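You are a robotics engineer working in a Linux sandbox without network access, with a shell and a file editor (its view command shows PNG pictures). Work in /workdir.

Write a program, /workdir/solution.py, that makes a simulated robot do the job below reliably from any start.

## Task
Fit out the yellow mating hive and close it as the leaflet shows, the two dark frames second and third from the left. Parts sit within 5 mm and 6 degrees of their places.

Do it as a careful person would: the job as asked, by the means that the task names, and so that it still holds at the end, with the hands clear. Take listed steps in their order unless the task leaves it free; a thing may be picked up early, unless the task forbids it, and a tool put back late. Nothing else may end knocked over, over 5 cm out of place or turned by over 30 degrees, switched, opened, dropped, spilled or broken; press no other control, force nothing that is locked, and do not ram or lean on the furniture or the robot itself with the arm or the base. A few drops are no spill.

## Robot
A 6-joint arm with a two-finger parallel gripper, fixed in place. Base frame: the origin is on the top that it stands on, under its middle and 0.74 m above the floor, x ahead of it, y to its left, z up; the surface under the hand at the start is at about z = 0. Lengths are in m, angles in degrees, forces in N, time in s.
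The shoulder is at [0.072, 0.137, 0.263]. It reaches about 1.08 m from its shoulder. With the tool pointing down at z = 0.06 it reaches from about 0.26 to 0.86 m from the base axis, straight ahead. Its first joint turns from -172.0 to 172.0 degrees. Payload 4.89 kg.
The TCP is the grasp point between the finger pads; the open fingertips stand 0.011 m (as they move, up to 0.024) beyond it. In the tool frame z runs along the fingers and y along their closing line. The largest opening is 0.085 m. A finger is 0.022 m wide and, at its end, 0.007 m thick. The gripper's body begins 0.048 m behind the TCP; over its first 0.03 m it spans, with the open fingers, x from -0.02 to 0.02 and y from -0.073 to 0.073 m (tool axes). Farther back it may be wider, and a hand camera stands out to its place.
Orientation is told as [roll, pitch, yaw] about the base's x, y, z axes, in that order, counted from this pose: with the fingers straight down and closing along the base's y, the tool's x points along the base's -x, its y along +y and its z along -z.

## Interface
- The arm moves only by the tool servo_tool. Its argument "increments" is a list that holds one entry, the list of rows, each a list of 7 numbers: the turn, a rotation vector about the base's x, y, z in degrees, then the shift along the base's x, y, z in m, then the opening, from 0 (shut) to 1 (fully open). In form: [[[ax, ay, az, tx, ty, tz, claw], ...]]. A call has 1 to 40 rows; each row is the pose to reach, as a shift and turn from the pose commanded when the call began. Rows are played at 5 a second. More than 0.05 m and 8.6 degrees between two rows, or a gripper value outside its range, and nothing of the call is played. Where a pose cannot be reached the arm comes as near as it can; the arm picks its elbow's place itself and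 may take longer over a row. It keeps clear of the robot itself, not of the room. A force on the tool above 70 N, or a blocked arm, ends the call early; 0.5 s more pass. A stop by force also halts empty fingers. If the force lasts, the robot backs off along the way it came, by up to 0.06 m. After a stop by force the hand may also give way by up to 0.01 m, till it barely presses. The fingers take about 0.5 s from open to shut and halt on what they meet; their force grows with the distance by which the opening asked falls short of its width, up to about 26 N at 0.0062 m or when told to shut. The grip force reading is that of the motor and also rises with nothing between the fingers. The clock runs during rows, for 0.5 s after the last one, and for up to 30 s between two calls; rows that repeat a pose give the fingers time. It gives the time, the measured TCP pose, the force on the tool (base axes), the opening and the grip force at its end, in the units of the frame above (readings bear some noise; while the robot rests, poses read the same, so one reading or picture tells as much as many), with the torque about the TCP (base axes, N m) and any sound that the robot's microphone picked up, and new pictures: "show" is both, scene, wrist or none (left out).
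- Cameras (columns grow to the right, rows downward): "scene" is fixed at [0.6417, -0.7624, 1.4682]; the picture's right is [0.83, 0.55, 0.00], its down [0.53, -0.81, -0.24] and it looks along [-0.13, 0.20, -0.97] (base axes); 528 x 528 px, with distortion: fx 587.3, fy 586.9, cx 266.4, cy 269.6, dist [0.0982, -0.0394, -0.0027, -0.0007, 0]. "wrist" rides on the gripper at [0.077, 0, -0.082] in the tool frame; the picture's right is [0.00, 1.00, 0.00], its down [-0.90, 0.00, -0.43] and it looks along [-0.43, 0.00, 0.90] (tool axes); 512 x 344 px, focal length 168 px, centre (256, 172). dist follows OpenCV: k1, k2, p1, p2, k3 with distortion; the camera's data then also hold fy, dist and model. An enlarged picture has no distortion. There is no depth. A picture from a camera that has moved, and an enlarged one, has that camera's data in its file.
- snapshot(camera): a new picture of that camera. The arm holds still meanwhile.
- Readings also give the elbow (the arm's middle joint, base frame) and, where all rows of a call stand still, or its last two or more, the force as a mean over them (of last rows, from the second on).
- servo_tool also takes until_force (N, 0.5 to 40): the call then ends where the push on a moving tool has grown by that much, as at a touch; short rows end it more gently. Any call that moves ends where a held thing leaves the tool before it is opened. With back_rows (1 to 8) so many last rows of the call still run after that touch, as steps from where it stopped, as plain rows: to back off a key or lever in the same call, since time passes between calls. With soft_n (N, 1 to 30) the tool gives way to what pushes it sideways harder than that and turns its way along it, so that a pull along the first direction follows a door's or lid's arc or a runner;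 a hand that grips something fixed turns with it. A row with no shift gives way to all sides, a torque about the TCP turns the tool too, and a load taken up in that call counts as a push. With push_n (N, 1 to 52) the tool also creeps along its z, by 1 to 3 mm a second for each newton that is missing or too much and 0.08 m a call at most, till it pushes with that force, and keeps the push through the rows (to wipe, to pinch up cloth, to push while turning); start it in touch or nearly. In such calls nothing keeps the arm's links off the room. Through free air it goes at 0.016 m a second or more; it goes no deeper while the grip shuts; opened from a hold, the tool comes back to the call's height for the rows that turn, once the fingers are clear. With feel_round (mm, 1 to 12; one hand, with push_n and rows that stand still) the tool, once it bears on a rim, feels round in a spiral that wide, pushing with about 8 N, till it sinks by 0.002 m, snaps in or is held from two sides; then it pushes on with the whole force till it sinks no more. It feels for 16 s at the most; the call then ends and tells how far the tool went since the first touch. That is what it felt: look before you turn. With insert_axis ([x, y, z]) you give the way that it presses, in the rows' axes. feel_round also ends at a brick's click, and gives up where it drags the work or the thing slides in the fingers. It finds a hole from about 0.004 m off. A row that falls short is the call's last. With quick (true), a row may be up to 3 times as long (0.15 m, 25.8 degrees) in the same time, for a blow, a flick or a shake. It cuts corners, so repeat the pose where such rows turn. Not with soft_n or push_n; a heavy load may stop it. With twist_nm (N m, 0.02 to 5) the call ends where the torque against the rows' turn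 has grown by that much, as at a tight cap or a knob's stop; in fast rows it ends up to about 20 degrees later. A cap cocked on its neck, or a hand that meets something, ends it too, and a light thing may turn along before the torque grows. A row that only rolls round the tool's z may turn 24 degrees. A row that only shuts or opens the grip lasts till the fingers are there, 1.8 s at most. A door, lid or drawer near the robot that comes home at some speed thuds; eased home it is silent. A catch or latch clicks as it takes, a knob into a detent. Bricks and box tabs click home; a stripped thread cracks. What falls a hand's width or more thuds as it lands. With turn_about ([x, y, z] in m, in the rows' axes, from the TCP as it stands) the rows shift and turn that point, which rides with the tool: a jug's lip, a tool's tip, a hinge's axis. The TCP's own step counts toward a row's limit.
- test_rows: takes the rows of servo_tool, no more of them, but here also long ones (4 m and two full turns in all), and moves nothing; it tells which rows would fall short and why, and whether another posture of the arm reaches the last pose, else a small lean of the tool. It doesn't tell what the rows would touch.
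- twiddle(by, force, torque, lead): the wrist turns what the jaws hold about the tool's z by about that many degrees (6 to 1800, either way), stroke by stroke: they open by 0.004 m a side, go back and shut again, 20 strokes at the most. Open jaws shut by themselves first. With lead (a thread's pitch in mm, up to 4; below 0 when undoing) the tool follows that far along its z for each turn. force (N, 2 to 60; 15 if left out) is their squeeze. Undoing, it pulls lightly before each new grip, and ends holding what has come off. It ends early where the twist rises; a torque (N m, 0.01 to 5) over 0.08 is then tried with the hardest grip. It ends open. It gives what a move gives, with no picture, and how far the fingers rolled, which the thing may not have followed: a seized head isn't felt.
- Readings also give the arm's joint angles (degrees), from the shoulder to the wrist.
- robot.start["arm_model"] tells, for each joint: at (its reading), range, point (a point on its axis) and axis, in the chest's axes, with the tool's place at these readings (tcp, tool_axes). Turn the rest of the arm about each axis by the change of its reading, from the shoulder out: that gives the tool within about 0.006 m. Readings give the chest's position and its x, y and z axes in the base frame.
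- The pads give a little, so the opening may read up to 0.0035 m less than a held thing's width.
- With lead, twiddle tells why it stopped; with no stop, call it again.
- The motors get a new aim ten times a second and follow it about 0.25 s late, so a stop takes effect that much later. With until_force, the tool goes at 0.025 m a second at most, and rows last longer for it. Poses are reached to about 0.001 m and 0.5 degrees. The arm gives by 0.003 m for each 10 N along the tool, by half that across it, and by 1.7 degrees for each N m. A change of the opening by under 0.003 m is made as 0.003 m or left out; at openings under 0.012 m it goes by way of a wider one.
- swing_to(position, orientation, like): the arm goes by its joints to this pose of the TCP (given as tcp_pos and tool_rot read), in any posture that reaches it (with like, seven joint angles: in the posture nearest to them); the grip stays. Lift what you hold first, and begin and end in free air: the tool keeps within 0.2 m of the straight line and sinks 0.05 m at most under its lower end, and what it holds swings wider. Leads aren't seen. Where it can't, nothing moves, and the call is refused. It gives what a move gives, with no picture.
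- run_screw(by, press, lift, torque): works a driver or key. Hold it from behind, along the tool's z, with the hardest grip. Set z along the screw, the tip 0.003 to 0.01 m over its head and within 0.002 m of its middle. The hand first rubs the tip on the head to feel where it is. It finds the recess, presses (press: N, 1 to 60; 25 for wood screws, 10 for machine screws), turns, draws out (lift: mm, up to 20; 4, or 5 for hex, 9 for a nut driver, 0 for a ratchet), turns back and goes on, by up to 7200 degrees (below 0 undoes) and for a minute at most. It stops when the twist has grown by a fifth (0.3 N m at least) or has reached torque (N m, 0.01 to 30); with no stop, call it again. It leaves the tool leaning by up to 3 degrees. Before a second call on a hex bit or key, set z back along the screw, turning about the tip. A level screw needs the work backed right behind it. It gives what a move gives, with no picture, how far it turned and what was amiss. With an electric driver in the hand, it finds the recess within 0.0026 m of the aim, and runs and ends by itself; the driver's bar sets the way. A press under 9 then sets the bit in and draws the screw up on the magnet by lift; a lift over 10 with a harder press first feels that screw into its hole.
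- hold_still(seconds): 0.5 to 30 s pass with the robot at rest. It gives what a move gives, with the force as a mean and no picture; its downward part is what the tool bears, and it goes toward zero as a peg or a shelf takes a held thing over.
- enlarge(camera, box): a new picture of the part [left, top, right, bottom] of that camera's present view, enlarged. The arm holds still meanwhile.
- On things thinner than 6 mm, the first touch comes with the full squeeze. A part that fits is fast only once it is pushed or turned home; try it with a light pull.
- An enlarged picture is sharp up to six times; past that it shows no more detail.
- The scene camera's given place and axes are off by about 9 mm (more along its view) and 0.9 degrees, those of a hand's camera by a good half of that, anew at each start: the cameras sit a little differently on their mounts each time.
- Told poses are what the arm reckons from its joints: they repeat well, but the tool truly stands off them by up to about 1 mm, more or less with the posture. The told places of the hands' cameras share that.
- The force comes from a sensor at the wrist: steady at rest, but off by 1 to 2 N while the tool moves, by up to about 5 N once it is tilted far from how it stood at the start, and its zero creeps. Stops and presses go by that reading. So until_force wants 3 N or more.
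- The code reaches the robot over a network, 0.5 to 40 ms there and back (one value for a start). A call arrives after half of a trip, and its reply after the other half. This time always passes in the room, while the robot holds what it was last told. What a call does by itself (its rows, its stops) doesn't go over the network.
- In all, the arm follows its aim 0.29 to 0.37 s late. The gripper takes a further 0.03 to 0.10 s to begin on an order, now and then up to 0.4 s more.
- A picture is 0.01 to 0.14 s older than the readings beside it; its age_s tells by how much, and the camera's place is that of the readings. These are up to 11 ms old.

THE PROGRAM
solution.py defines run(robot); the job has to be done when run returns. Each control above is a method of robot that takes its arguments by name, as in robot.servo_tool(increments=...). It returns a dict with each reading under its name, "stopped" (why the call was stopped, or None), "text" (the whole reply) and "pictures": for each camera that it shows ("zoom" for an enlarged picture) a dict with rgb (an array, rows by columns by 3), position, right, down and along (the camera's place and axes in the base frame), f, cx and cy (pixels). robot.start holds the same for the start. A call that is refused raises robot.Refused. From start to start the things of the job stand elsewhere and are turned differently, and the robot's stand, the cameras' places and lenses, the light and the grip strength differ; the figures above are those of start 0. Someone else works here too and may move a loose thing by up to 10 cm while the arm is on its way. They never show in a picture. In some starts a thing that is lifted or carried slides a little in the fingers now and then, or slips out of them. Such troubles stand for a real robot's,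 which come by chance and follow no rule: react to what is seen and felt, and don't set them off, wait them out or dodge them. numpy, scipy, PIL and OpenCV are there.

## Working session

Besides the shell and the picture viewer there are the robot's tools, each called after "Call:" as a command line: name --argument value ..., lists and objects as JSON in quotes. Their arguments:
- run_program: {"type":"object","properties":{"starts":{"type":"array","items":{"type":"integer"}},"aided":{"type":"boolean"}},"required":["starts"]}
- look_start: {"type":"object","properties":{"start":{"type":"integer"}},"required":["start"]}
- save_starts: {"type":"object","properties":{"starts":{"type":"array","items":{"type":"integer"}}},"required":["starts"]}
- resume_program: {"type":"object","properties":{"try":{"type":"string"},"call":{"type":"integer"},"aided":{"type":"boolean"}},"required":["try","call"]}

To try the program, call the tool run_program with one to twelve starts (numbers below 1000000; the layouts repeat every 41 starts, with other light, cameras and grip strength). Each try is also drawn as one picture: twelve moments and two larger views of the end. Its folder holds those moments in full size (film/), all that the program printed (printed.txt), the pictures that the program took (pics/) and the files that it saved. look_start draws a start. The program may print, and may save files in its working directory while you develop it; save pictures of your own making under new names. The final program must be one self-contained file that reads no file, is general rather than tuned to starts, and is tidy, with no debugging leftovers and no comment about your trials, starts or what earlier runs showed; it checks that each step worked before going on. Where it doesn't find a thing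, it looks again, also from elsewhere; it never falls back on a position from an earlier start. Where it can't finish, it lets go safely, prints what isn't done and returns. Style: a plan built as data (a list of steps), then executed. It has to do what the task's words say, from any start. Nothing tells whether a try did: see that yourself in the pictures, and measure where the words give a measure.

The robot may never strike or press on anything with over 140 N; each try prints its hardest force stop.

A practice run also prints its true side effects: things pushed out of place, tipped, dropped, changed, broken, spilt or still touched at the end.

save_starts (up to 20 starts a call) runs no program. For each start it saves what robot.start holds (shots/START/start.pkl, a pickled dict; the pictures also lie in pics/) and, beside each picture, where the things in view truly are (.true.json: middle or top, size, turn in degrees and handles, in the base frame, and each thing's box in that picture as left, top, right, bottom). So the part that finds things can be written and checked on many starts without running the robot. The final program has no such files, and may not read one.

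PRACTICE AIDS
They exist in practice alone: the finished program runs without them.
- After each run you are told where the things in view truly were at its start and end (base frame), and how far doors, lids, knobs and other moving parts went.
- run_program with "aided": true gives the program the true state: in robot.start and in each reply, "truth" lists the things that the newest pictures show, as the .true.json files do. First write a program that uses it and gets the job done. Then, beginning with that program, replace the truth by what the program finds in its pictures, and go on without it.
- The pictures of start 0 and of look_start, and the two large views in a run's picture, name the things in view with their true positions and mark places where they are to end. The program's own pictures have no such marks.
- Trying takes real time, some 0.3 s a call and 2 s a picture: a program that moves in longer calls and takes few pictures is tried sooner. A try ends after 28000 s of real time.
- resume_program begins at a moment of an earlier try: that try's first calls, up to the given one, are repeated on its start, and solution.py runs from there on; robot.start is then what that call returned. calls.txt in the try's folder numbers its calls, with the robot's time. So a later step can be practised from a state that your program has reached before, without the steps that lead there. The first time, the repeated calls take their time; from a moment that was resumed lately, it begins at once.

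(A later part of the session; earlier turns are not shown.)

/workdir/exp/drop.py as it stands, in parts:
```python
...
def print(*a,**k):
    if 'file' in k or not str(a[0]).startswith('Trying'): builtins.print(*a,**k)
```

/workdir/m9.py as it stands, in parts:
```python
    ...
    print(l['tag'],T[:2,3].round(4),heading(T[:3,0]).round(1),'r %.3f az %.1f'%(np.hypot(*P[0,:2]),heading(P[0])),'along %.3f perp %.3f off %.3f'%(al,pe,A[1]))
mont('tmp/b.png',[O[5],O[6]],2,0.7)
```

View /workdir/runs/070_start20749/film.png

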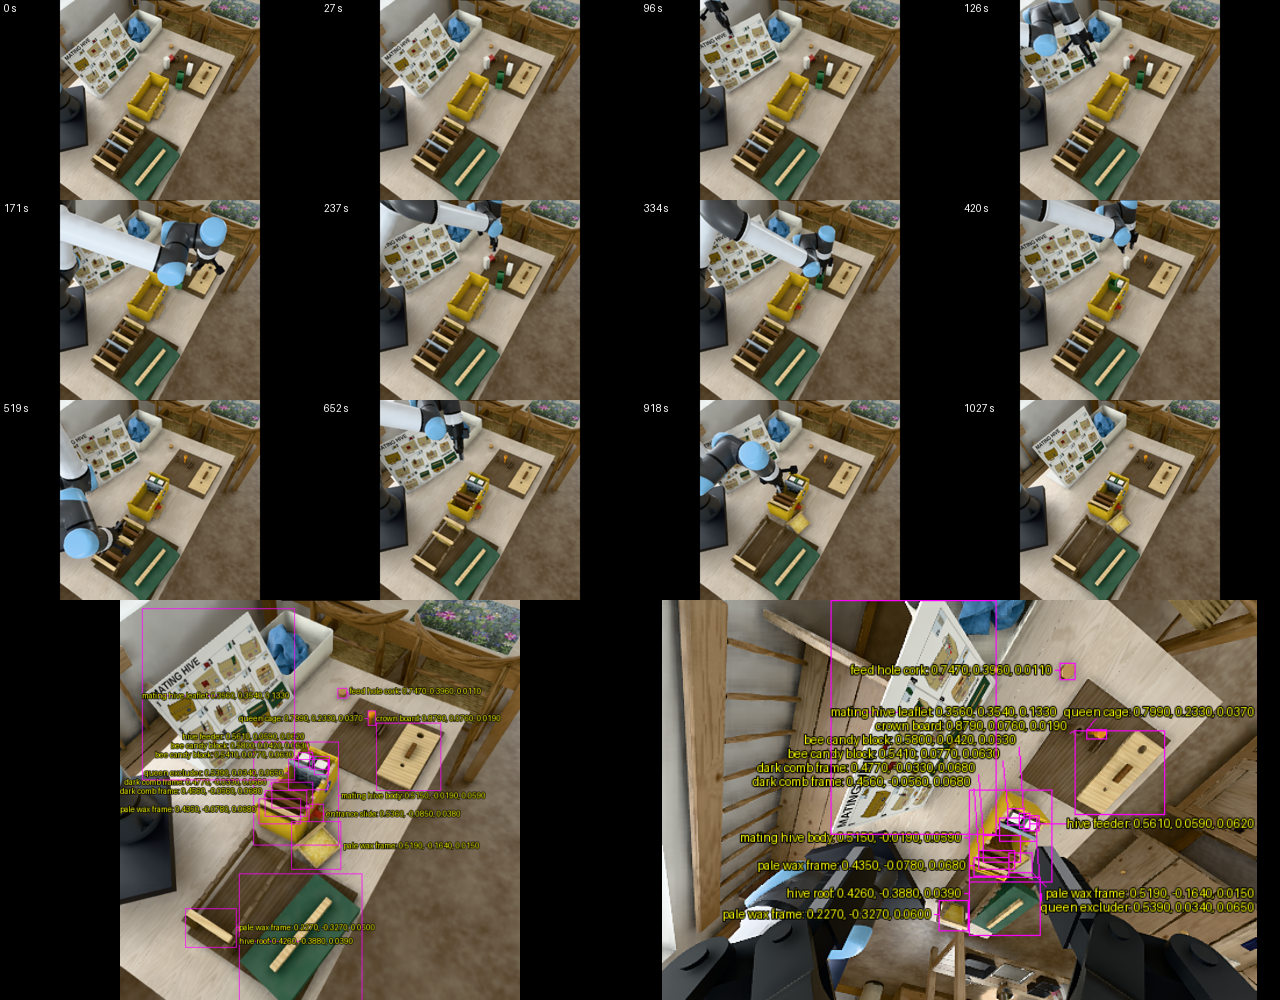

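View /workdir/tmp/a.png

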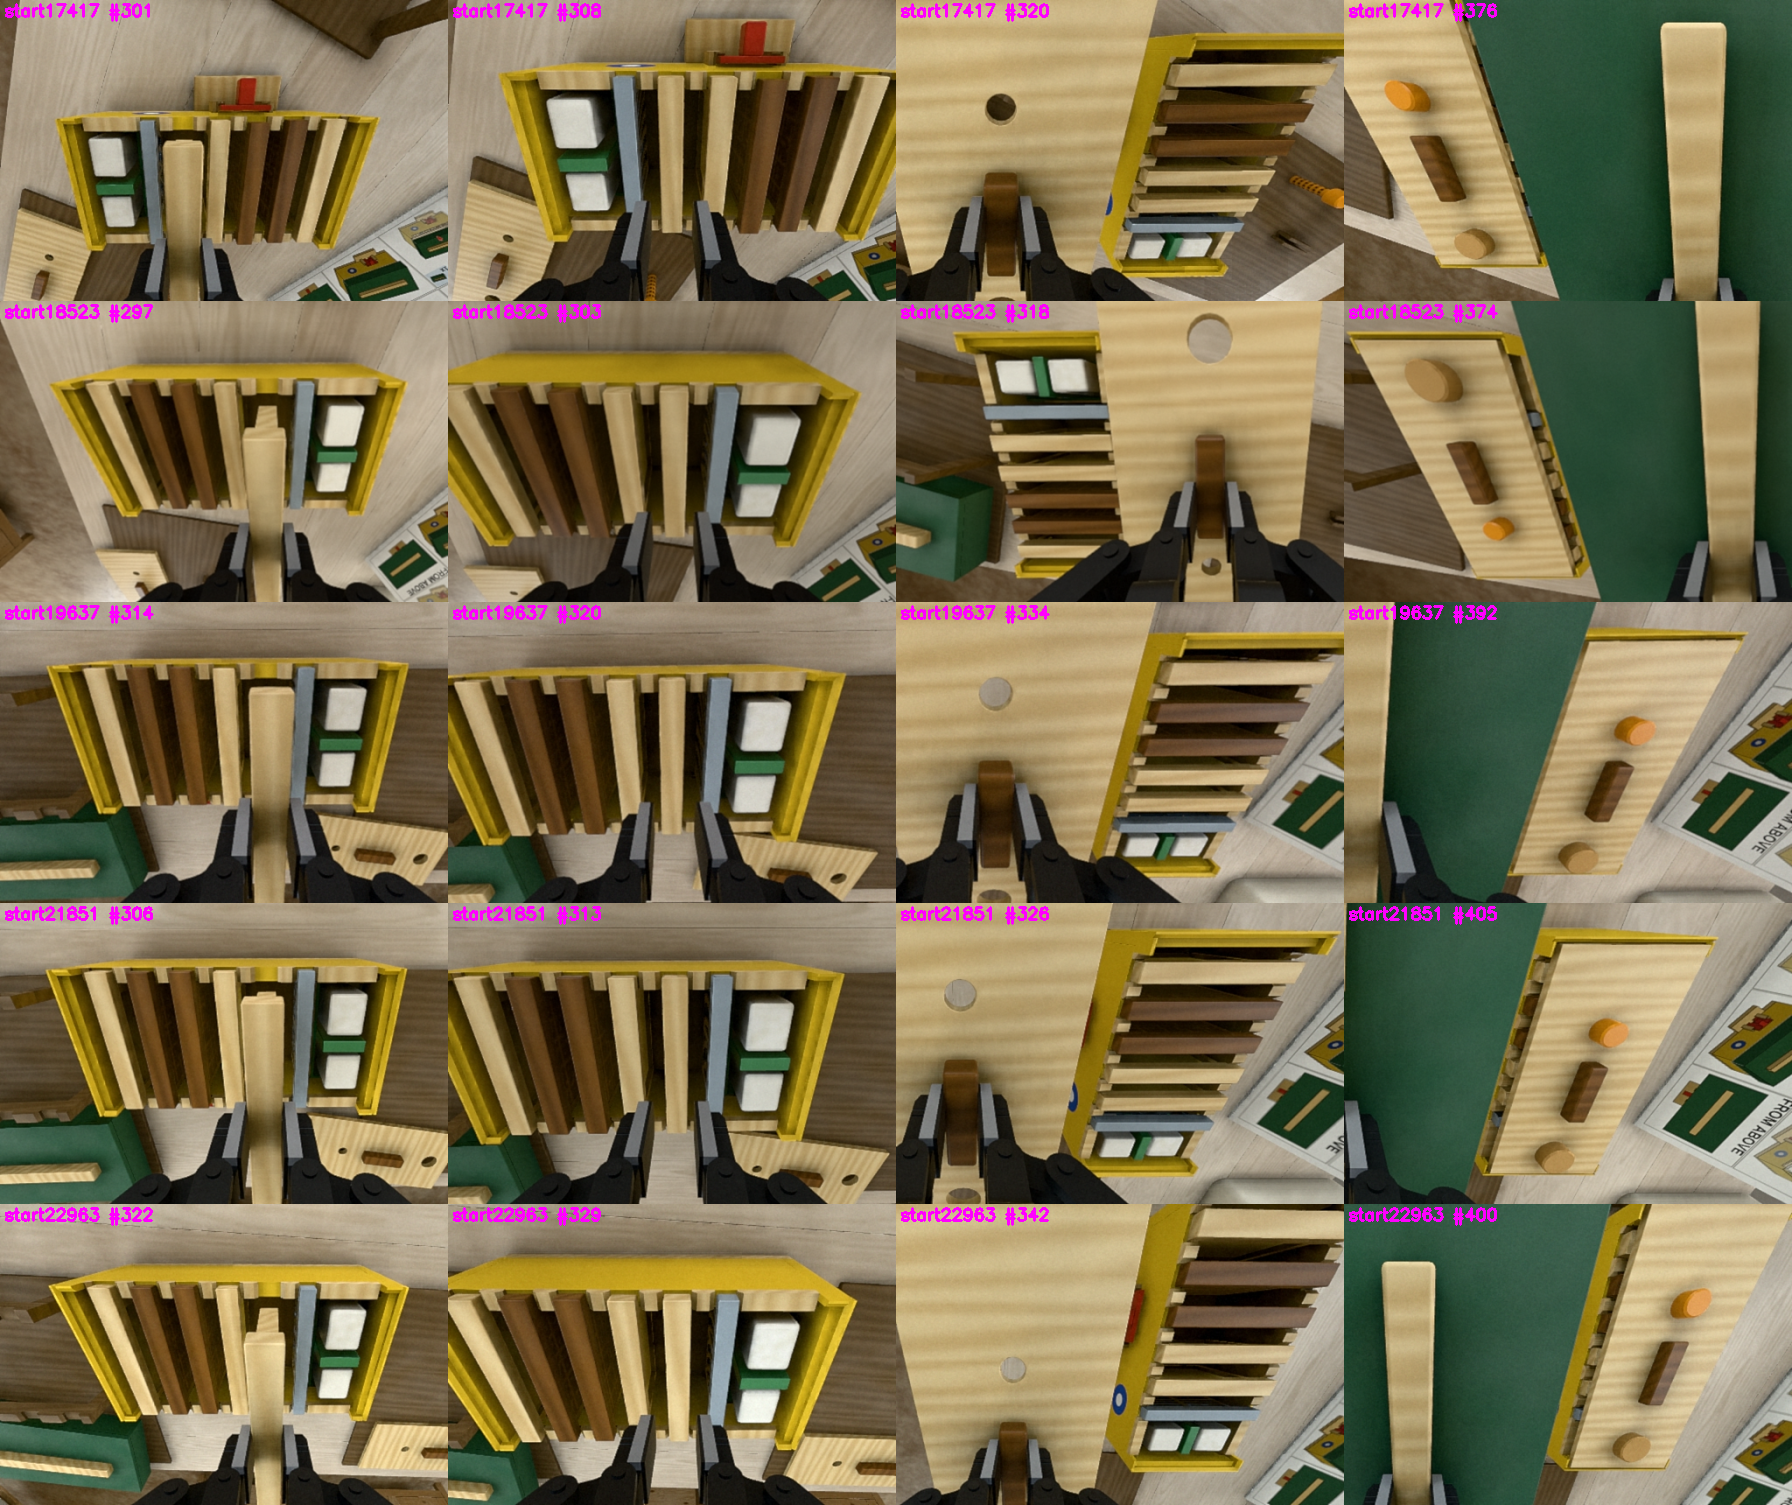

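```bash
cd /workdir && sed -n 255,370p runs/070_start20749/calls.txt | cut -c1-220; ls runs/070_start20749/pics | grep png | tail -70 | tr '\n' ' '
```

```text
255 665.6 s servo_tool
256 665.6 s enlarge
257 668.0 s servo_tool
258 668.0 s enlarge
259 673.2 s servo_tool
260 673.2 s enlarge
261 679.9 s servo_tool
262 681.8 s servo_tool
263 681.8 s enlarge
264 685.9 s servo_tool
265 687.4 s servo_tool
266 693.5 s servo_tool
267 696.0 s servo_tool
268 696.0 s enlarge
269 696.1 s enlarge
270 706.1 s servo_tool
271 708.2 s servo_tool
272 709.7 s servo_tool
273 713.1 s servo_tool
274 713.2 s enlarge
275 715.7 s servo_tool
276 715.8 s enlarge
277 720.8 s servo_tool
278 722.4 s servo_tool
279 722.5 s enlarge
280 727.6 s servo_tool
281 729.5 s servo_tool
282 729.5 s enlarge
283 733.7 s servo_tool
284 735.4 s servo_tool
285 741.4 s servo_tool
286 743.7 s servo_tool
287 745.7 s servo_tool
288 745.8 s enlarge
289 750.8 s servo_tool
290 751.6 s servo_tool
291 751.7 s enlarge
292 755.3 s servo_tool
293 755.3 s enlarge
294 761.1 s servo_tool
295 761.1 s enlarge
296 765.9 s servo_tool
297 766.0 s enlarge
298 788.4 s servo_tool
299 788.5 s enlarge
300 793.0 s servo_tool
301 793.1 s enlarge
302 799.1 s servo_tool
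303 800.8 s servo_tool
304 800.8 s enlarge
305 805.0 s servo_tool
306 806.4 s servo_tool
307 812.5 s servo_tool
308 814.1 s servo_tool
309 816.2 s servo_tool
310 816.2 s enlarge
311 821.2 s servo_tool
312 822.1 s servo_tool
313 822.1 s enlarge
314 825.7 s servo_tool
315 825.7 s enlarge
316 832.5 s servo_tool
317 832.6 s enlarge
318 836.4 s servo_tool
319 836.4 s enlarge
320 856.5 s servo_tool
321 856.5 s enlarge
322 861.1 s servo_tool
323 861.1 s enlarge
324 880.8 s servo_tool
325 880.9 s enlarge
326 885.0 s servo_tool
327 885.0 s enlarge
328 889.9 s servo_tool
329 889.9 s enlarge
330 895.5 s servo_tool
331 895.5 s enlarge
332 899.9 s servo_tool
333 899.9 s enlarge
334 917.5 s servo_tool
335 917.6 s enlarge
336 922.6 s servo_tool
337 922.6 s enlarge
338 926.4 s servo_tool
339 926.4 s enlarge
340 932.2 s servo_tool
341 932.2 s enlarge
342 935.6 s servo_tool
343 935.6 s enlarge
344 953.9 s servo_tool
345 953.9 s enlarge
346 958.9 s servo_tool
347 958.9 s enlarge
348 962.7 s servo_tool
349 962.7 s enlarge
350 968.5 s servo_tool
351 968.5 s enlarge
352 971.9 s servo_tool
353 971.9 s enlarge
354 991.5 s servo_tool
355 991.6 s enlarge
356 995.4 s servo_tool
357 995.4 s enlarge
358 997.8 s servo_tool
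359 1001.7 s servo_tool
360 1003.4 s servo_tool
361 1004.8 s servo_tool
362 1009.6 s servo_tool
363 1011.5 s servo_tool
364 1013.2 s servo_tool
365 1016.7 s servo_tool
366 1018.9 s servo_tool
367 1018.9 s enlarge
368 1024.1 s servo_tool
369 1024.1 s enlarge
370 1026.6 s servo_tool
211_zoom.png 213_zoom.png 215_zoom.png 221_zoom.png 222_zoom.png 227_zoom.png 229_zoom.png 233_zoom.png 236_zoom.png 241_zoom.png 242_zoom.png 249_zoom.png 251_zoom.png 254_zoom.png 257_zoom.png 263_zoom.png 264_zoom.png 270_zoom.png 273_zoom.png 276_zoom.png 279_zoom.png 285_zoom.png 287_zoom.png 290_zoom.png 292_zoom.png 294_zoom.png 296_zoom.png 298_zoom.png 300_zoom.png 303_zoom.png 309_zoom.png 310_zoom.png 315_zoom.png 317_zoom.png 321_zoom.png 324_zoom.png 330_zoom.png 333_zoom.png 335_zoom.png 338_zoom.png 340_zoom.png 342_zoom.png 344_zoom.png 347_zoom.png 354_zoom.png 357_zoom.png 359_zoom.png 361_zoom.png 363_zoom.png 366_zoom.png 368_zoom.png 370_zoom.png 372_zoom.png 374_zoom.png 376_zoom.png 378_zoom.png 381_zoom.png 383_zoom.png 385_zoom.png 387_zoom.png 389_zoom.png 391_zoom.png 393_zoom.png 395_zoom.png 398_zoom.png 400_zoom.png 402_zoom.png 404_zoom.png 414_zoom.png 417_zoom.png 
```

```bash
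cd /workdir && python - <<'E'
import cv2,numpy as np,glob
fs=sorted(glob.glob('runs/070_start20749/film/*.png'))
ims=[cv2.imread(f) for f in fs]
print(ims[0].shape)
sel=[0,1,2,3,8,9,10,11]
o=[]
for i in sel:
    im=ims[i][:330,:420].copy(); cv2.putText(im,fs[i].split('/')[-1],(4,16),0,0.55,(255,0,255),2); o.append(im)
a=np.vstack([np.hstack(o[:4]),np.hstack(o[4:])])
fs=sorted(glob.glob('runs/070_start22963/film/*.png'))
ims=[cv2.imread(f) for f in fs]
o=[]
for i in (0,2,9,11):
    im=ims[i][:330,:420].copy(); cv2.putText(im,'22963 '+fs[i].split('/')[-1],(4,16),0,0.55,(255,0,255),2); o.append(im)
cv2.imwrite('tmp/b.png',np.vstack([a,np.hstack(o)]))
E
wc -l src/*.py; cat build.py
```

```text
(400, 640, 3)
    26 src/a_head.py
   167 src/b_geom.py
    50 src/c_colours.py
   123 src/d_shapes.py
   189 src/e_sight.py
    92 src/f_search.py
   235 src/g_arm.py
   132 src/h_bench.py
   132 src/i_things.py
   261 src/j_find.py
   221 src/k_choose.py
   281 src/l_hands.py
   104 src/m_leaflet.py
    62 src/z_main.py
  2075 total
# build.py [tail.py ...]: src modules (+ dev tails) -> solution.py
import glob,sys
txt=''.join(open(f).read() for f in sorted(glob.glob('/workdir/src/*.py')))
for f in sys.argv[1:]: txt+='\n\n'+open(f).read()
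open('/workdir/solution.py','w').write(txt); compile(txt,'solution.py','exec'); print(txt.count('\n'),'lines')
```

View /workdir/tmp/b.png

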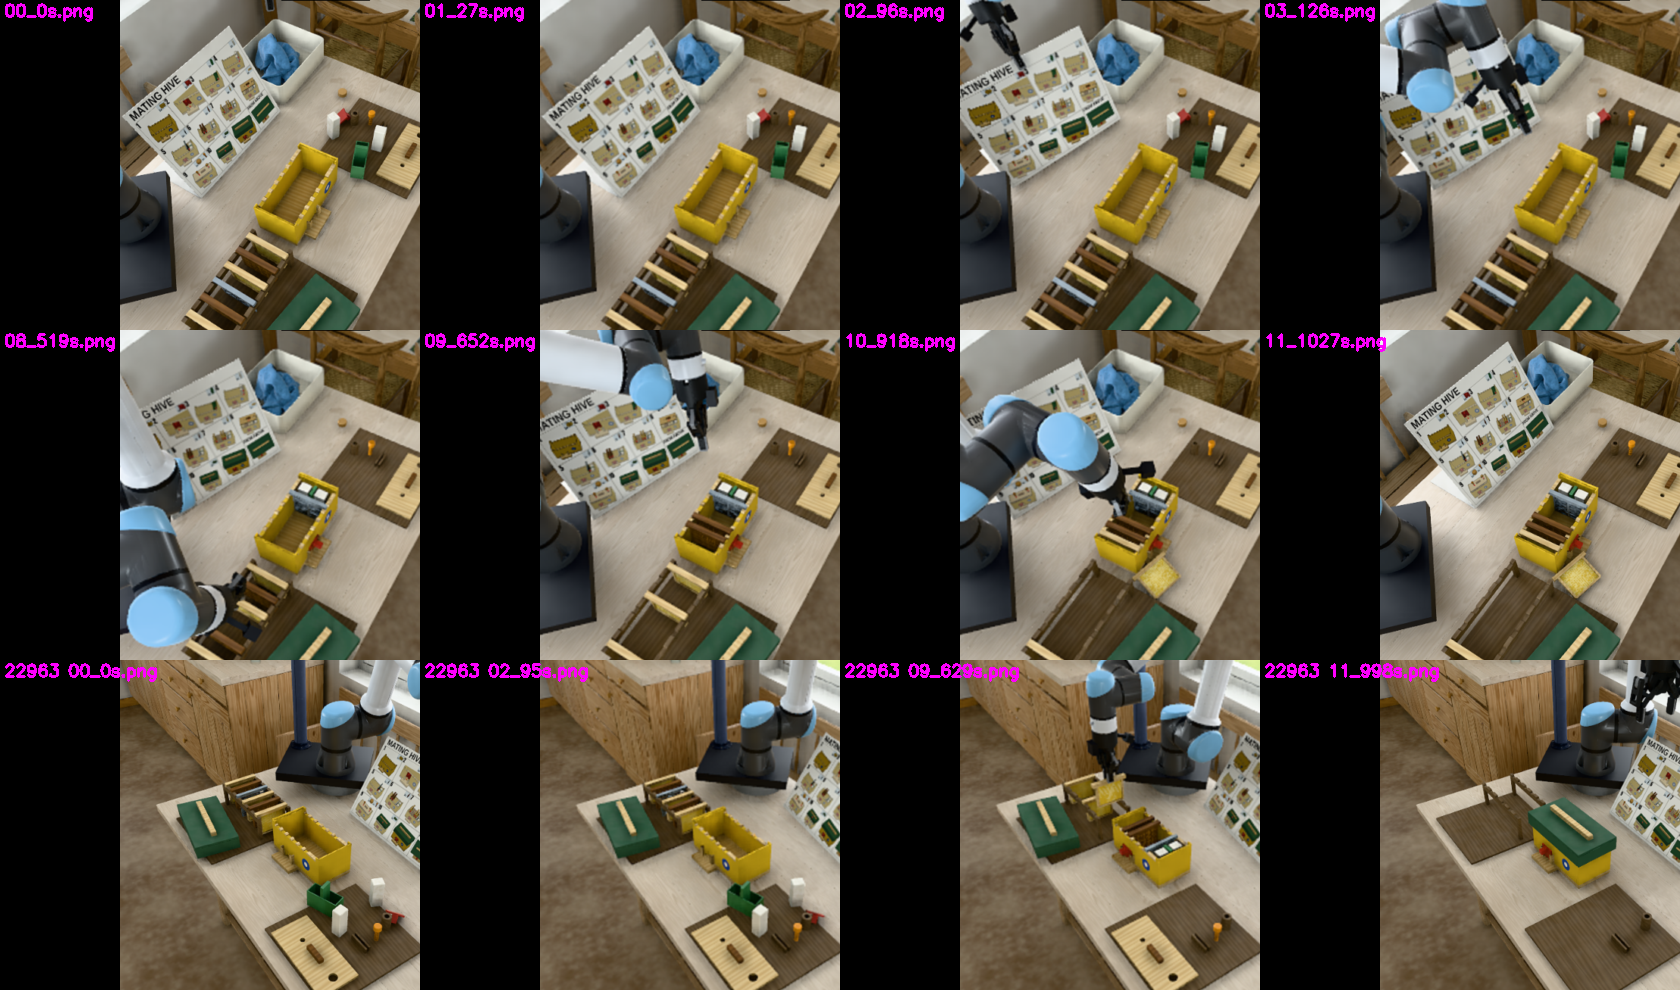

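```bash
cd /workdir && cat src/a_head.py src/m_leaflet.py src/z_main.py src/l_hands.py
```

```text
"""Fit out the mating hive and close it, in the order of the leaflet.

Every part is found with the wrist camera, by matching a solid model to the colours and edges
in the pictures. Grasps are chosen with a model of the arm and hand, and parts are set down by
feel. PLAN, at the end of the file, lists the steps. Lengths are in m and angles in degrees,
but the solid models are written in mm.
"""
import contextlib
import copy
import itertools
from collections import namedtuple
from functools import cached_property, lru_cache

import cv2
import numpy as np
from scipy.linalg import block_diag
from scipy.ndimage import distance_transform_edt, maximum_filter, minimum_filter
from scipy.spatial import ConvexHull, Delaunay, KDTree
from scipy.spatial.transform import Rotation, Slerp

MM = 0.001
UP = np.array([0.0, 0.0, 1.0])


class Trouble(Exception):
    """A step did not go as it should."""


# ---------------------------------------------------------------- the leaflet, which stands in the shoulder's sweep

def arm_space(bench):
    """Capsules that the shoulder and the upper arm fill, as the arm turns and reaches for the parts."""
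    parts = [thing.middle - HUB for thing in bench.loose() + [bench.hive]]
    leftmost = max(heading(part) - np.degrees(np.arcsin(SIDE_STEP / np.hypot(*part[:2]))) for part in parts)
    return ([limbs([base, 0, 90, 90, 90, 0])[0] for base in range(-60, 31, 5)]
            + [limbs([leftmost + 2, lift, 30, 90, 90, 0])[1] for lift in (50, 70)])


def arm_room(space, pose):
    """The clearance of a leaflet in this pose from that space."""
    corner = apply(pose, SHEET.wire[(SHEET.wire[:, 0] < 0) & (SHEET.wire[:, 2] > 0.18)])
    return min(capsule_gap(corner, *capsule) for capsule in space)


def roomier_stance(bench, space):
    """The nearest pose out of the arm's way that the leaflet can be carried to; failing that, the roomiest."""
    leaflet, room = bench.leaflet, Room(bench.bodies(bench.leaflet))
    least = min(0.005, room.gap_to(LEAFLET, leaflet.pose, table=False) - 0.001)

    def pose_at(x, y, yaw, share=1.0):
        return leaflet.pose @ shift(share * x, share * y) @ turn("z", share * yaw)

    def cost(option):
        return np.hypot(*option[:2]) + abs(option[2]) / 1000 - 15 * min(arm_room(space, pose_at(*option)), 0.012)

    options = itertools.product(np.arange(-0.01, 0.13, 0.005), np.arange(-0.03, 0.101, 0.01), range(-24, 9, 4))
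    for option in sorted(options, key=cost):
        if all(room.gap_to(LEAFLET, shift(z=lift) @ pose_at(*option, share), table=False) > least - slack
               for share, lift, slack in ((1, 0, 0), (0.25, 0.01, 0.003), (0.5, 0.01, 0.003), (0.75, 0.01, 0.003))):
            return pose_at(*option)
    return leaflet.pose


def carry_leaflet(bench, target):
    """Lift the leaflet a little by its top edge and stand it at the target."""
    arm, leaflet = bench.arm, bench.leaflet
    room = Room(bench.bodies(leaflet))
    usable = [grip for grip in leaflet.kind.grips
              if within_reach(bench, Room(bench.bodies()), backed_off(leaflet.pose @ grip.pose)[::4])
              and within_reach(bench, room, [target @ grip.pose, leaflet.pose @ grip.pose])]
    if not usable:
        raise Trouble("the leaflet is out of reach")
    tools = [leaflet.pose @ grip.pose for grip in usable]
    grip = usable[np.argmin([slant_cost(tool) + abs(joints_for(tool)[5]) / 300 for tool in tools])]
    arm.opening = 0.04
    go_to(bench, backed_off(leaflet.pose @ grip.pose)[-1])
    arm.move(leaflet.pose @ grip.pose, 0.022, until_force=TOUCH)
    arm.set_fingers(0)
    if holds(bench, grip.width):
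        grip = grip._replace(pose=inverse(leaflet.pose) @ arm.pose)
        arm.move(shift(z=0.01) @ arm.pose, 0.02)
        arm.move(shift(z=0.01) @ target @ grip.pose, 0.02, until_force=TOUCH + 1)
        arm.move(shift(z=(target @ grip.pose - arm.pose)[2, 3]) @ arm.pose, 0.01)
        leaflet.pose = arm.pose @ inverse(grip.pose)
    arm.set_fingers(0.04)
    back_away(bench)
    locate(bench, leaflet)


def ease_past(bench, *bases):
    """Turn the arm's base slowly to these angles, if the shoulder cannot keep clear of the leaflet on the way."""
    if not Room(bench.bodies()).lets_turn(bench.arm.joints[0], bases[0]):
        print("The shoulder has to ease past the leaflet.")
        bench.travel(upright(bench.arm.joints))
        for base in bases:
            bench.arm.swing(np.linspace(bench.arm.joints, [base, *bench.arm.joints[1:]], 60), 0.04)
        locate(bench, bench.leaflet)


def make_room(bench):
    """Stand the leaflet back as little as lets the arm pass."""
    leaflet = bench.leaflet
    if leaflet.pose is None:
        return
    bench.leaflet_home, space = leaflet.pose, arm_space(bench)
    ease_past(bench, 45)
    locate(bench, leaflet)
    for _ in range(3):
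        present = arm_room(space, leaflet.pose)
        target = leaflet.pose if present > 0.005 else roomier_stance(bench, space)
        if arm_room(space, target) < present + 0.003:
            break
        carry_leaflet(bench, target)
    ease_past(bench, -60, 45)


def restore_leaflet(bench):
    for _ in range(3):
        if bench.leaflet_home is None:
            return
        distance, angle = bench.leaflet.error(bench.leaflet_home)
        if distance < 0.025 and angle < 18:
            return
        locate(bench, bench.leaflet)
        carry_leaflet(bench, bench.leaflet_home)


def stand_clear(bench):
    bench.arm.opening = FULL_OPENING
    bench.travel(upright(bench.arm.joints))


# ---------------------------------------------------------------- the plan

def hang(name, notch):
    return install, name, "hive", at(notch, 0, RIM_Z - KINDS[name].shape.solids[0][:, 2].min() / MM), [(0, 0, 100)], 4


# Each step: what it does, the function, and its arguments. A part's place is given as the thing that
# takes it, the pose in that thing's frame and the way there; see Spot.
PLAN = [
    ("bring the arm to its working posture", get_ready),
    ("find the hive and its parts", survey),
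    ("make room for the arm", make_room),
    ("take stock", take_stock),
    ("put the entrance slide in its guides", install, "entrance slide",
     "hive", at(ENTRANCE_X, -63.6, FLOOR_Z), [(0, -12, 100), (0, -10, 48), (0, -0.4, 42)], 14),
    ("stand the feeder at the right end", install, "feeder",
     "hive", at(FEEDER_X, 0, FLOOR_Z), [(0, 0, 118)]),
    ("put a candy block in the feeder's front half", install, "candy block",
     "feeder", at(0.5, -26, 4), [(0, 0, 115)], 6, -3.3),
    ("put a candy block in the feeder's back half", install, "candy block",
     "feeder", at(0.5, 26, 4), [(0, 0, 115)], 6, -3.3),
    ("see that the feeder has kept its place", inspect),
    ("hang the excluder beside the feeder", *hang("excluder", EXCLUDER_NOTCH)),
    ("hang a dark frame second from the left", *hang("dark frame", NOTCHES[1])),
    ("hang a dark frame third from the left", *hang("dark frame", NOTCHES[2])),
    ("hang a pale frame first from the left", *hang("pale frame", NOTCHES[0])),
    ("hang a pale frame fourth from the left", *hang("pale frame", NOTCHES[3])),
    ("hang a pale frame fifth from the left", *hang("pale frame", NOTCHES[4])),
    ("lay the crown board on, its big hole over the feeder", install, "crown board",
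     "hive", at(0, 0, LEDGE_Z + 0.7), [(0, 0, 25)]),
    ("put the cork in the big hole", install, "cork",
     "crown board", at(BIG_HOLE_X, 0, 2), [(0, 0, 18)]),
    ("hang the queen cage in the small hole", install, "queen cage",
     "crown board", at(SMALL_HOLE_X, 0, -36), [(0, 0, 54)]),
    ("put the roof on", install, "roof",
     "hive", at(0, 0, 98.5), [(0, 0, 65)]),
    ("see that the roof lies flat", check_roof),
]
TIDY_UP = [
    ("put down what is still held", recover),
    ("put the leaflet back", restore_leaflet),
    ("take the hand clear", stand_clear),
]


def execute(bench, steps):
    """Take the steps in their order, up to one that fails."""
    for number, (_, action, *arguments) in enumerate(steps):
        try:
            action(bench, *arguments)
        except Exception as trouble:
            print(f"Stopped: {trouble}. Not done: {'; '.join(step[0] for step in steps[number:])}.")
            return False
    return True


def run(robot):
    bench = Bench(robot)
    if all([execute(bench, PLAN)] + [execute(bench, [step]) for step in TIDY_UP]):
        print("The hive is fitted out and closed.")


# ---------------------------------------------------------------- taking and setting down

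TOUCH = 4.0
# Where a part catches: shifts in mm, across and along the closing line, and a swing about it.
NUDGES = [(0, 0, 0), (0, 0, 0), (2.5, 0, 0), (-2.5, 0, 0), (0, 0, 4), (0, 0, -4), (0, 2, 0), (0, -2, 0)]


def go_to(bench, tool):
    joints = joints_for(tool)
    if joints is None or not bench.travel(joints):
        raise Trouble("no free way was found for the arm")


def holds(bench, width):
    return max(width - 0.005, 0.001) < bench.arm.width < width + 0.003


def confirm(bench, thing):
    """See that a part is still in its place. One picture does not outweigh two close looks that agree."""
    planned, seen_twice = thing.pose, thing.doubted is not None and thing.is_at(thing.doubted, 4)
    thing.doubted = None
    if not (recognise(bench, thing, [bench.picture(thing.corners(0.03))]) and thing.is_at(planned, 6)):
        if not seen_twice:
            thing.doubted = planned
            raise Trouble(f"the {thing.name} is not where it was")
        thing.pose = planned


def take(bench, thing, transfer):
    """Look once more from just above, reach in by feel, shut the fingers and lift."""
    arm, grip, planned = bench.arm, transfer.grip, thing.pose
    arm.opening = transfer.opening
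    thing.tried_grips.append((planned @ grip.pose)[:3, 2])
    go_to(bench, backed_off(planned @ grip.pose)[-1])
    confirm(bench, thing)
    tool = nearest_twin(thing, thing.pose, planned) @ grip.pose
    stopped = arm.follow(backed_off(tool)[::-4], 0.022, until_force=TOUCH)
    if stopped and np.linalg.norm((arm.pose - tool)[:3, 3]) > 0.003:
        raise Trouble(f"the hand met something on its way to the {thing.name}")
    arm.set_fingers(0)
    if not holds(bench, grip.width):
        raise Trouble(f"the fingers missed the {thing.name}")
    bench.load, bench.load_pose, bench.load_width = thing, inverse(grip.pose), grip.width
    if arm.move(shift(z=transfer.rise) @ arm.pose, 0.022, until_force=12) or not holds(bench, grip.width):
        raise Trouble(f"the {thing.name} did not come up")


def nearest_twin(thing, pose, like):
    """The pose, turned as near to `like` as the thing's symmetry allows."""
    if thing.kind.turns > 2:
        return pose @ turn("z", heading((inverse(pose) @ like)[:3, 0]))
    return min(thing.twins(pose), key=lambda twin: np.linalg.norm(rotation_between(twin, like)))


def study_load(bench, views):
    """See how the part sits between the fingers. It may have slid down, and the lopsided slide may have swung."""
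    tool, load = bench.arm.pose, bench.load
    leeway = (0.3, 0.3, 0.6, 0.1, 1.0 if load.shape is SLIDE else 0.1, 0.1)
    best, *slid = [fit(load.shape, shift(z=-sag) @ tool @ bench.load_pose, views, leeway, 0.002, bench.bodies(), tool)
                   for sag in (0, 0.004, 0.008)]
    best = preferred(best, best_of(slid), 1.1)
    if best.quality > 0.3 * load.kind.plain:
        bench.load_pose = inverse(tool) @ best.pose


def line_up(bench, spot):
    """Hold the load over the spot, and see both in the same pictures."""
    arm, load = bench.arm, bench.load
    for _ in range(4):
        hover = spot.poses()[0] @ inverse(bench.load_pose)
        go_to(bench, vantage(bench, hover, spot.base))
        here = apply(arm.pose @ bench.load_pose, load.shape.corners)
        views = [bench.picture(np.vstack([here, apply(spot.goal, load.shape.corners)]))]
        if spot.base is not None:
            views.append(bench.picture(bench.hive.corners(0.01)))
        study_load(bench, views)
        if spot.base is not None:
            if not recognise(bench, bench.hive, views):
                raise Trouble("the hive is not where it was")
            if spot.base is not bench.hive:
                spot.base.pose = judge(bench, spot.base, spot.base.pose, views, 0.002).pose
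        better = spot.poses()[0] @ inverse(bench.load_pose)
        if np.linalg.norm((better - hover)[:3, 3]) < 0.006 and np.linalg.norm(rotation_between(better, hover)) < 4:
            return
    raise Trouble(f"the {load.name} could not be lined up")


def vantage(bench, hover, base):
    """The hover pose, or one beside it if the load would hide the hive."""
    if base is None or bench.load.shape.radius < 0.1 or joints_for(hover) is None:
        return hover
    room, rim = Room(bench.bodies()), apply(bench.hive.pose, HIVE.wire[HIVE.wire[:, 2] > 0.09][::5])
    options = [shift(*apply(turn("z", azimuth), (aside, 0, 0.05))) @ hover
               for aside in (0.12, 0.16, 0.2, 0.25) for azimuth in range(0, 360, 30)]
    options.sort(key=lambda tool: np.linalg.norm((tool - hover)[:3, 3]) - min(bench.sight_of(rim, tool), 0.7) / 2)
    return next((tool for tool in options if joints_for(tool) is not None
                 and np.abs(joints_for(tool) - joints_for(hover)).max() < 60
                 and room.lets_turn(bench.arm.joints[0], joints_for(tool)[0])
                 and room.clearance(joints_for(tool), bench.carried()) > 0.02), hover)


def set_down(bench, transfer, nudges=NUDGES):
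    """Lower the load by feel till it sits on its spot; where it catches, lift it and line it up anew."""
    arm, thing, spot = bench.arm, bench.load, transfer.spot
    for across, along, swing in nudges:
        line_up(bench, spot)
        grip = Grip(inverse(bench.load_pose), bench.load_width, 0)
        cost, drop = place_cost(bench, Room(bench.bodies()), grip, spot)
        if cost == np.inf and np.linalg.norm((grip.pose - transfer.grip.pose)[:3, 3]) > 0.003:
            raise Trouble(f"the {thing.name} has shifted too far in the hand")
        drop = drop if cost < np.inf else transfer.drop
        tools = [pose @ grip.pose @ turn("y", swing) for pose in spot.poses(drop)]
        aside = apply(turn("z", heading(tools[-1][:3, 1]) - 90), (across, along, 0)) * MM
        tools = [shift(*aside) @ tool for tool in tools[:-1]] + [shift(*aside / 2) @ tools[-1]]
        if np.linalg.norm((arm.pose - tools[0])[:3, 3]) > 0.012:
            go_to(bench, tools[0])
        stopped = (arm.follow([*tools[:-1], shift(z=0.006) @ tools[-1]], 0.012, until_force=TOUCH)
                   or arm.move(shift(z=0 if drop else -0.003) @ tools[-1], 0.006, until_force=TOUCH))
        if not holds(bench, bench.load_width):
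            raise Trouble(f"the {thing.name} slipped out")
        leeway = 0.003 + (spot.fall * MM - drop if spot.base is None else 0)
        if not stopped or arm.pose[2, 3] - tools[-1][2, 3] < leeway:
            let_go(bench)
            thing.pose = spot.goal
            return
        arm.follow([tool for tool in tools[::-1] if tool[2, 3] > arm.pose[2, 3]] or tools[:1], 0.03)
    raise Trouble(f"the {thing.name} would not go into its place")


def let_go(bench):
    """Open the fingers and draw back. A finger under a frame's lug first slides off its end, so as not to drag it."""
    arm, thing, tool = bench.arm, bench.load, inverse(bench.load_pose)
    thing.pose, bench.load = arm.pose @ bench.load_pose, None
    arm.set_fingers(bench.load_width + LET_GO)
    if thing.name in HANGING and abs(tool[2, 1]) > 0.9 and thing.pose[2, 2] > 0.5:
        arm.move(shift(*np.copysign(0.018, tool[1, 3]) * thing.pose[:3, 1]) @ arm.pose, 0.015, until_force=TOUCH)
    back_away(bench)


def back_away(bench):
    """Draw the hand back along its fingers, or upward where that is out of reach."""
    arm = bench.arm
    ways = [backed_off(arm.pose)[-1], shift(z=STAND_OFF) @ arm.pose, shift(z=STAND_OFF / 2) @ arm.pose]
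    arm.move(next((tool for tool in ways if joints_for(tool) is not None), arm.pose), 0.025, until_force=8)


def put_aside(bench):
    """Set the load down where it came from or at another safe place; failing that, lower it by feel where it is."""
    arm, thing = bench.arm, bench.load
    room, grip = Room(bench.bodies()), Grip(inverse(bench.load_pose), bench.load_width, 0)
    spots = rests(bench, thing) + free_spots(bench, thing, thing.kind.lying, 2)
    if lowest(thing.shape, thing.pose) < thing.kind.floor + 0.015:
        spots.insert(0, Spot(None, thing.pose, [(0, 0, 100)]))
    rated = ((spot, *place_cost(bench, room, grip, spot)) for spot in spots)
    for spot, cost, drop in itertools.islice((option for option in rated if option[1] < 6), 3):
        with contextlib.suppress(Trouble):
            return set_down(bench, Transfer(cost, grip, None, None, spot, drop), NUDGES[:2])
        if not holds(bench, bench.load_width):
            return None
    arm.move(shift(z=-lowest(thing.shape, arm.pose @ bench.load_pose)) @ arm.pose, 0.015, until_force=TOUCH)
    return let_go(bench)


def recover(bench):
    """After trouble: put down what is still held, note where it fell if it is not, and get the hand clear."""
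    arm = bench.arm
    if bench.load is not None and holds(bench, bench.load_width):
        put_aside(bench)
    if bench.load is not None:
        thing, pose = bench.load, arm.pose @ bench.load_pose
        thing.pose, bench.load = shift(z=thing.kind.floor - lowest(thing.shape, pose)) @ pose, None
    elif arm.opening < arm.width:
        arm.set_fingers(arm.width + LET_GO)
    if Room(bench.bodies()).clearance(arm.joints, bench.carried()) < 0.02:
        back_away(bench)


def sits_well(bench, thing, tolerance):
    """Check in the pictures that a part that was let go is on its spot, within so many mm and degrees."""
    spot, views = thing.spot, [bench.picture(thing.corners(0.03))]
    for last in (False, True):
        match = right_way_round(bench, thing, judge(bench, thing, spot.goal, views, 0.004, level=True), views)
        thing.pose = match.pose
        distance, angle = thing.error(spot.goal)
        if match.quality > (0.4 if last else 0.65) and distance < tolerance * MM and angle < tolerance + 1:
            return True
        if not last:
            views += bench.look_at(np.vstack([thing.corners(), bench.hive.corners()]), 2, bench.things, views)
            recognise(bench, bench.hive, views[1:])
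    return False


def look_hive_over(bench):
    """A feeder or crown board that has been knocked out of its place counts as loose again, with what it holds."""
    views = locate(bench, bench.hive, 3)
    for taker in [thing for thing in bench.riders(bench.hive) if thing.name in TAKERS][:1]:
        if recognise(bench, taker, views, span=0.04):
            if taker.is_at(taker.spot.goal, 5):
                bench.seat(taker)
            else:
                print(f"The {taker.name} has been knocked out of its place.")
                bench.unseat([thing for thing in bench.called if taker in (thing, thing.spot.base)])


def advance(bench, thing, tolerance):
    """Make one move that brings a part nearer to its spot, and seat it once it is there."""
    if thing.error(thing.spot.goal)[0] < 0.006 and sits_well(bench, thing, tolerance):
        bench.seat(thing)
        return
    carried, transfer = next_transfer(bench, thing, thing.spot)
    if carried is not thing:
        locate(bench, carried)
    take(bench, carried, transfer)
    set_down(bench, transfer)
    if carried is thing and transfer.spot.way is thing.spot.way and sits_well(bench, thing, 4):
        bench.seat(thing)


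def uncover(bench, roof):
    """Take the roof off the hive and set it down where it first lay, or at another free place."""
    spots = [Spot(None, roof.home, [(0, 0, 25)], 2)] + rests(bench, roof)
    transfer = next(filter(None, (best_transfer(bench, roof, roof.pose, [spot]) for spot in spots)), None)
    if transfer is None:
        raise Trouble("no way was found to take the roof off")
    take(bench, roof, transfer)
    set_down(bench, transfer)


def fit_in(bench):
    """Bring the parts that are due to their spots, trying again after trouble."""
    troubles, tries = [], itertools.count()
    while bench.due():
        if next(tries) == 12:
            raise Trouble(f"the {bench.due()[0].name} does not stay in its place")
        try:
            if troubles:
                look_hive_over(bench)
                look_round(bench, bench.due()[-1])
            for thing in bench.due()[::-1]:
                locate(bench, thing, 2 + (thing.shape is SLIDE))
                if thing.shape is ROOF and len(bench.due()) > 1 and thing.error(thing.spot.goal)[0] < 0.08:
                    uncover(bench, thing)
            advance(bench, bench.due()[0], min(6, 4 + len(troubles)))
        except Trouble as trouble:
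            recover(bench)
            troubles.append(str(trouble))
            if troubles.count(str(trouble)) == 4:
                raise
            print(f"Trying again: {trouble}.")


def install(bench, name, base, *place):
    """Bring the handiest part of that name to its place."""
    spot = Spot(bench.first(base), *place)
    loose = [thing for thing in bench.loose() if thing.name == name]
    costs = [getattr(len(loose) > 1 and best_transfer(bench, one, one.pose, [spot]), "cost", np.inf) for one in loose]
    bench.called.append(loose[np.argmin(costs)])
    bench.called[-1].spot = spot
    fit_in(bench)


def inspect(bench):
    look_hive_over(bench)
    fit_in(bench)


def check_roof(bench):
    """A cork or cage that has left its hole holds one end of the roof up; then all three are put in place anew."""
    roof = bench.first("roof")
    for last in (False, False, True):
        views = locate(bench, roof, 3)
        pose = fit(ROOF, roof.pose, views, (3, 3, 3, 1.5, 1.5, 3), 0.004, bench.bodies(roof)).pose
        if abs(pose[2, 0]) < 0.01:
            return
        if last:
            raise Trouble("the roof does not lie flat")
        print("Trying again: the roof does not lie flat.")
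        bench.unseat([roof, bench.first("cork"), bench.first("queen cage")])
        fit_in(bench)
```

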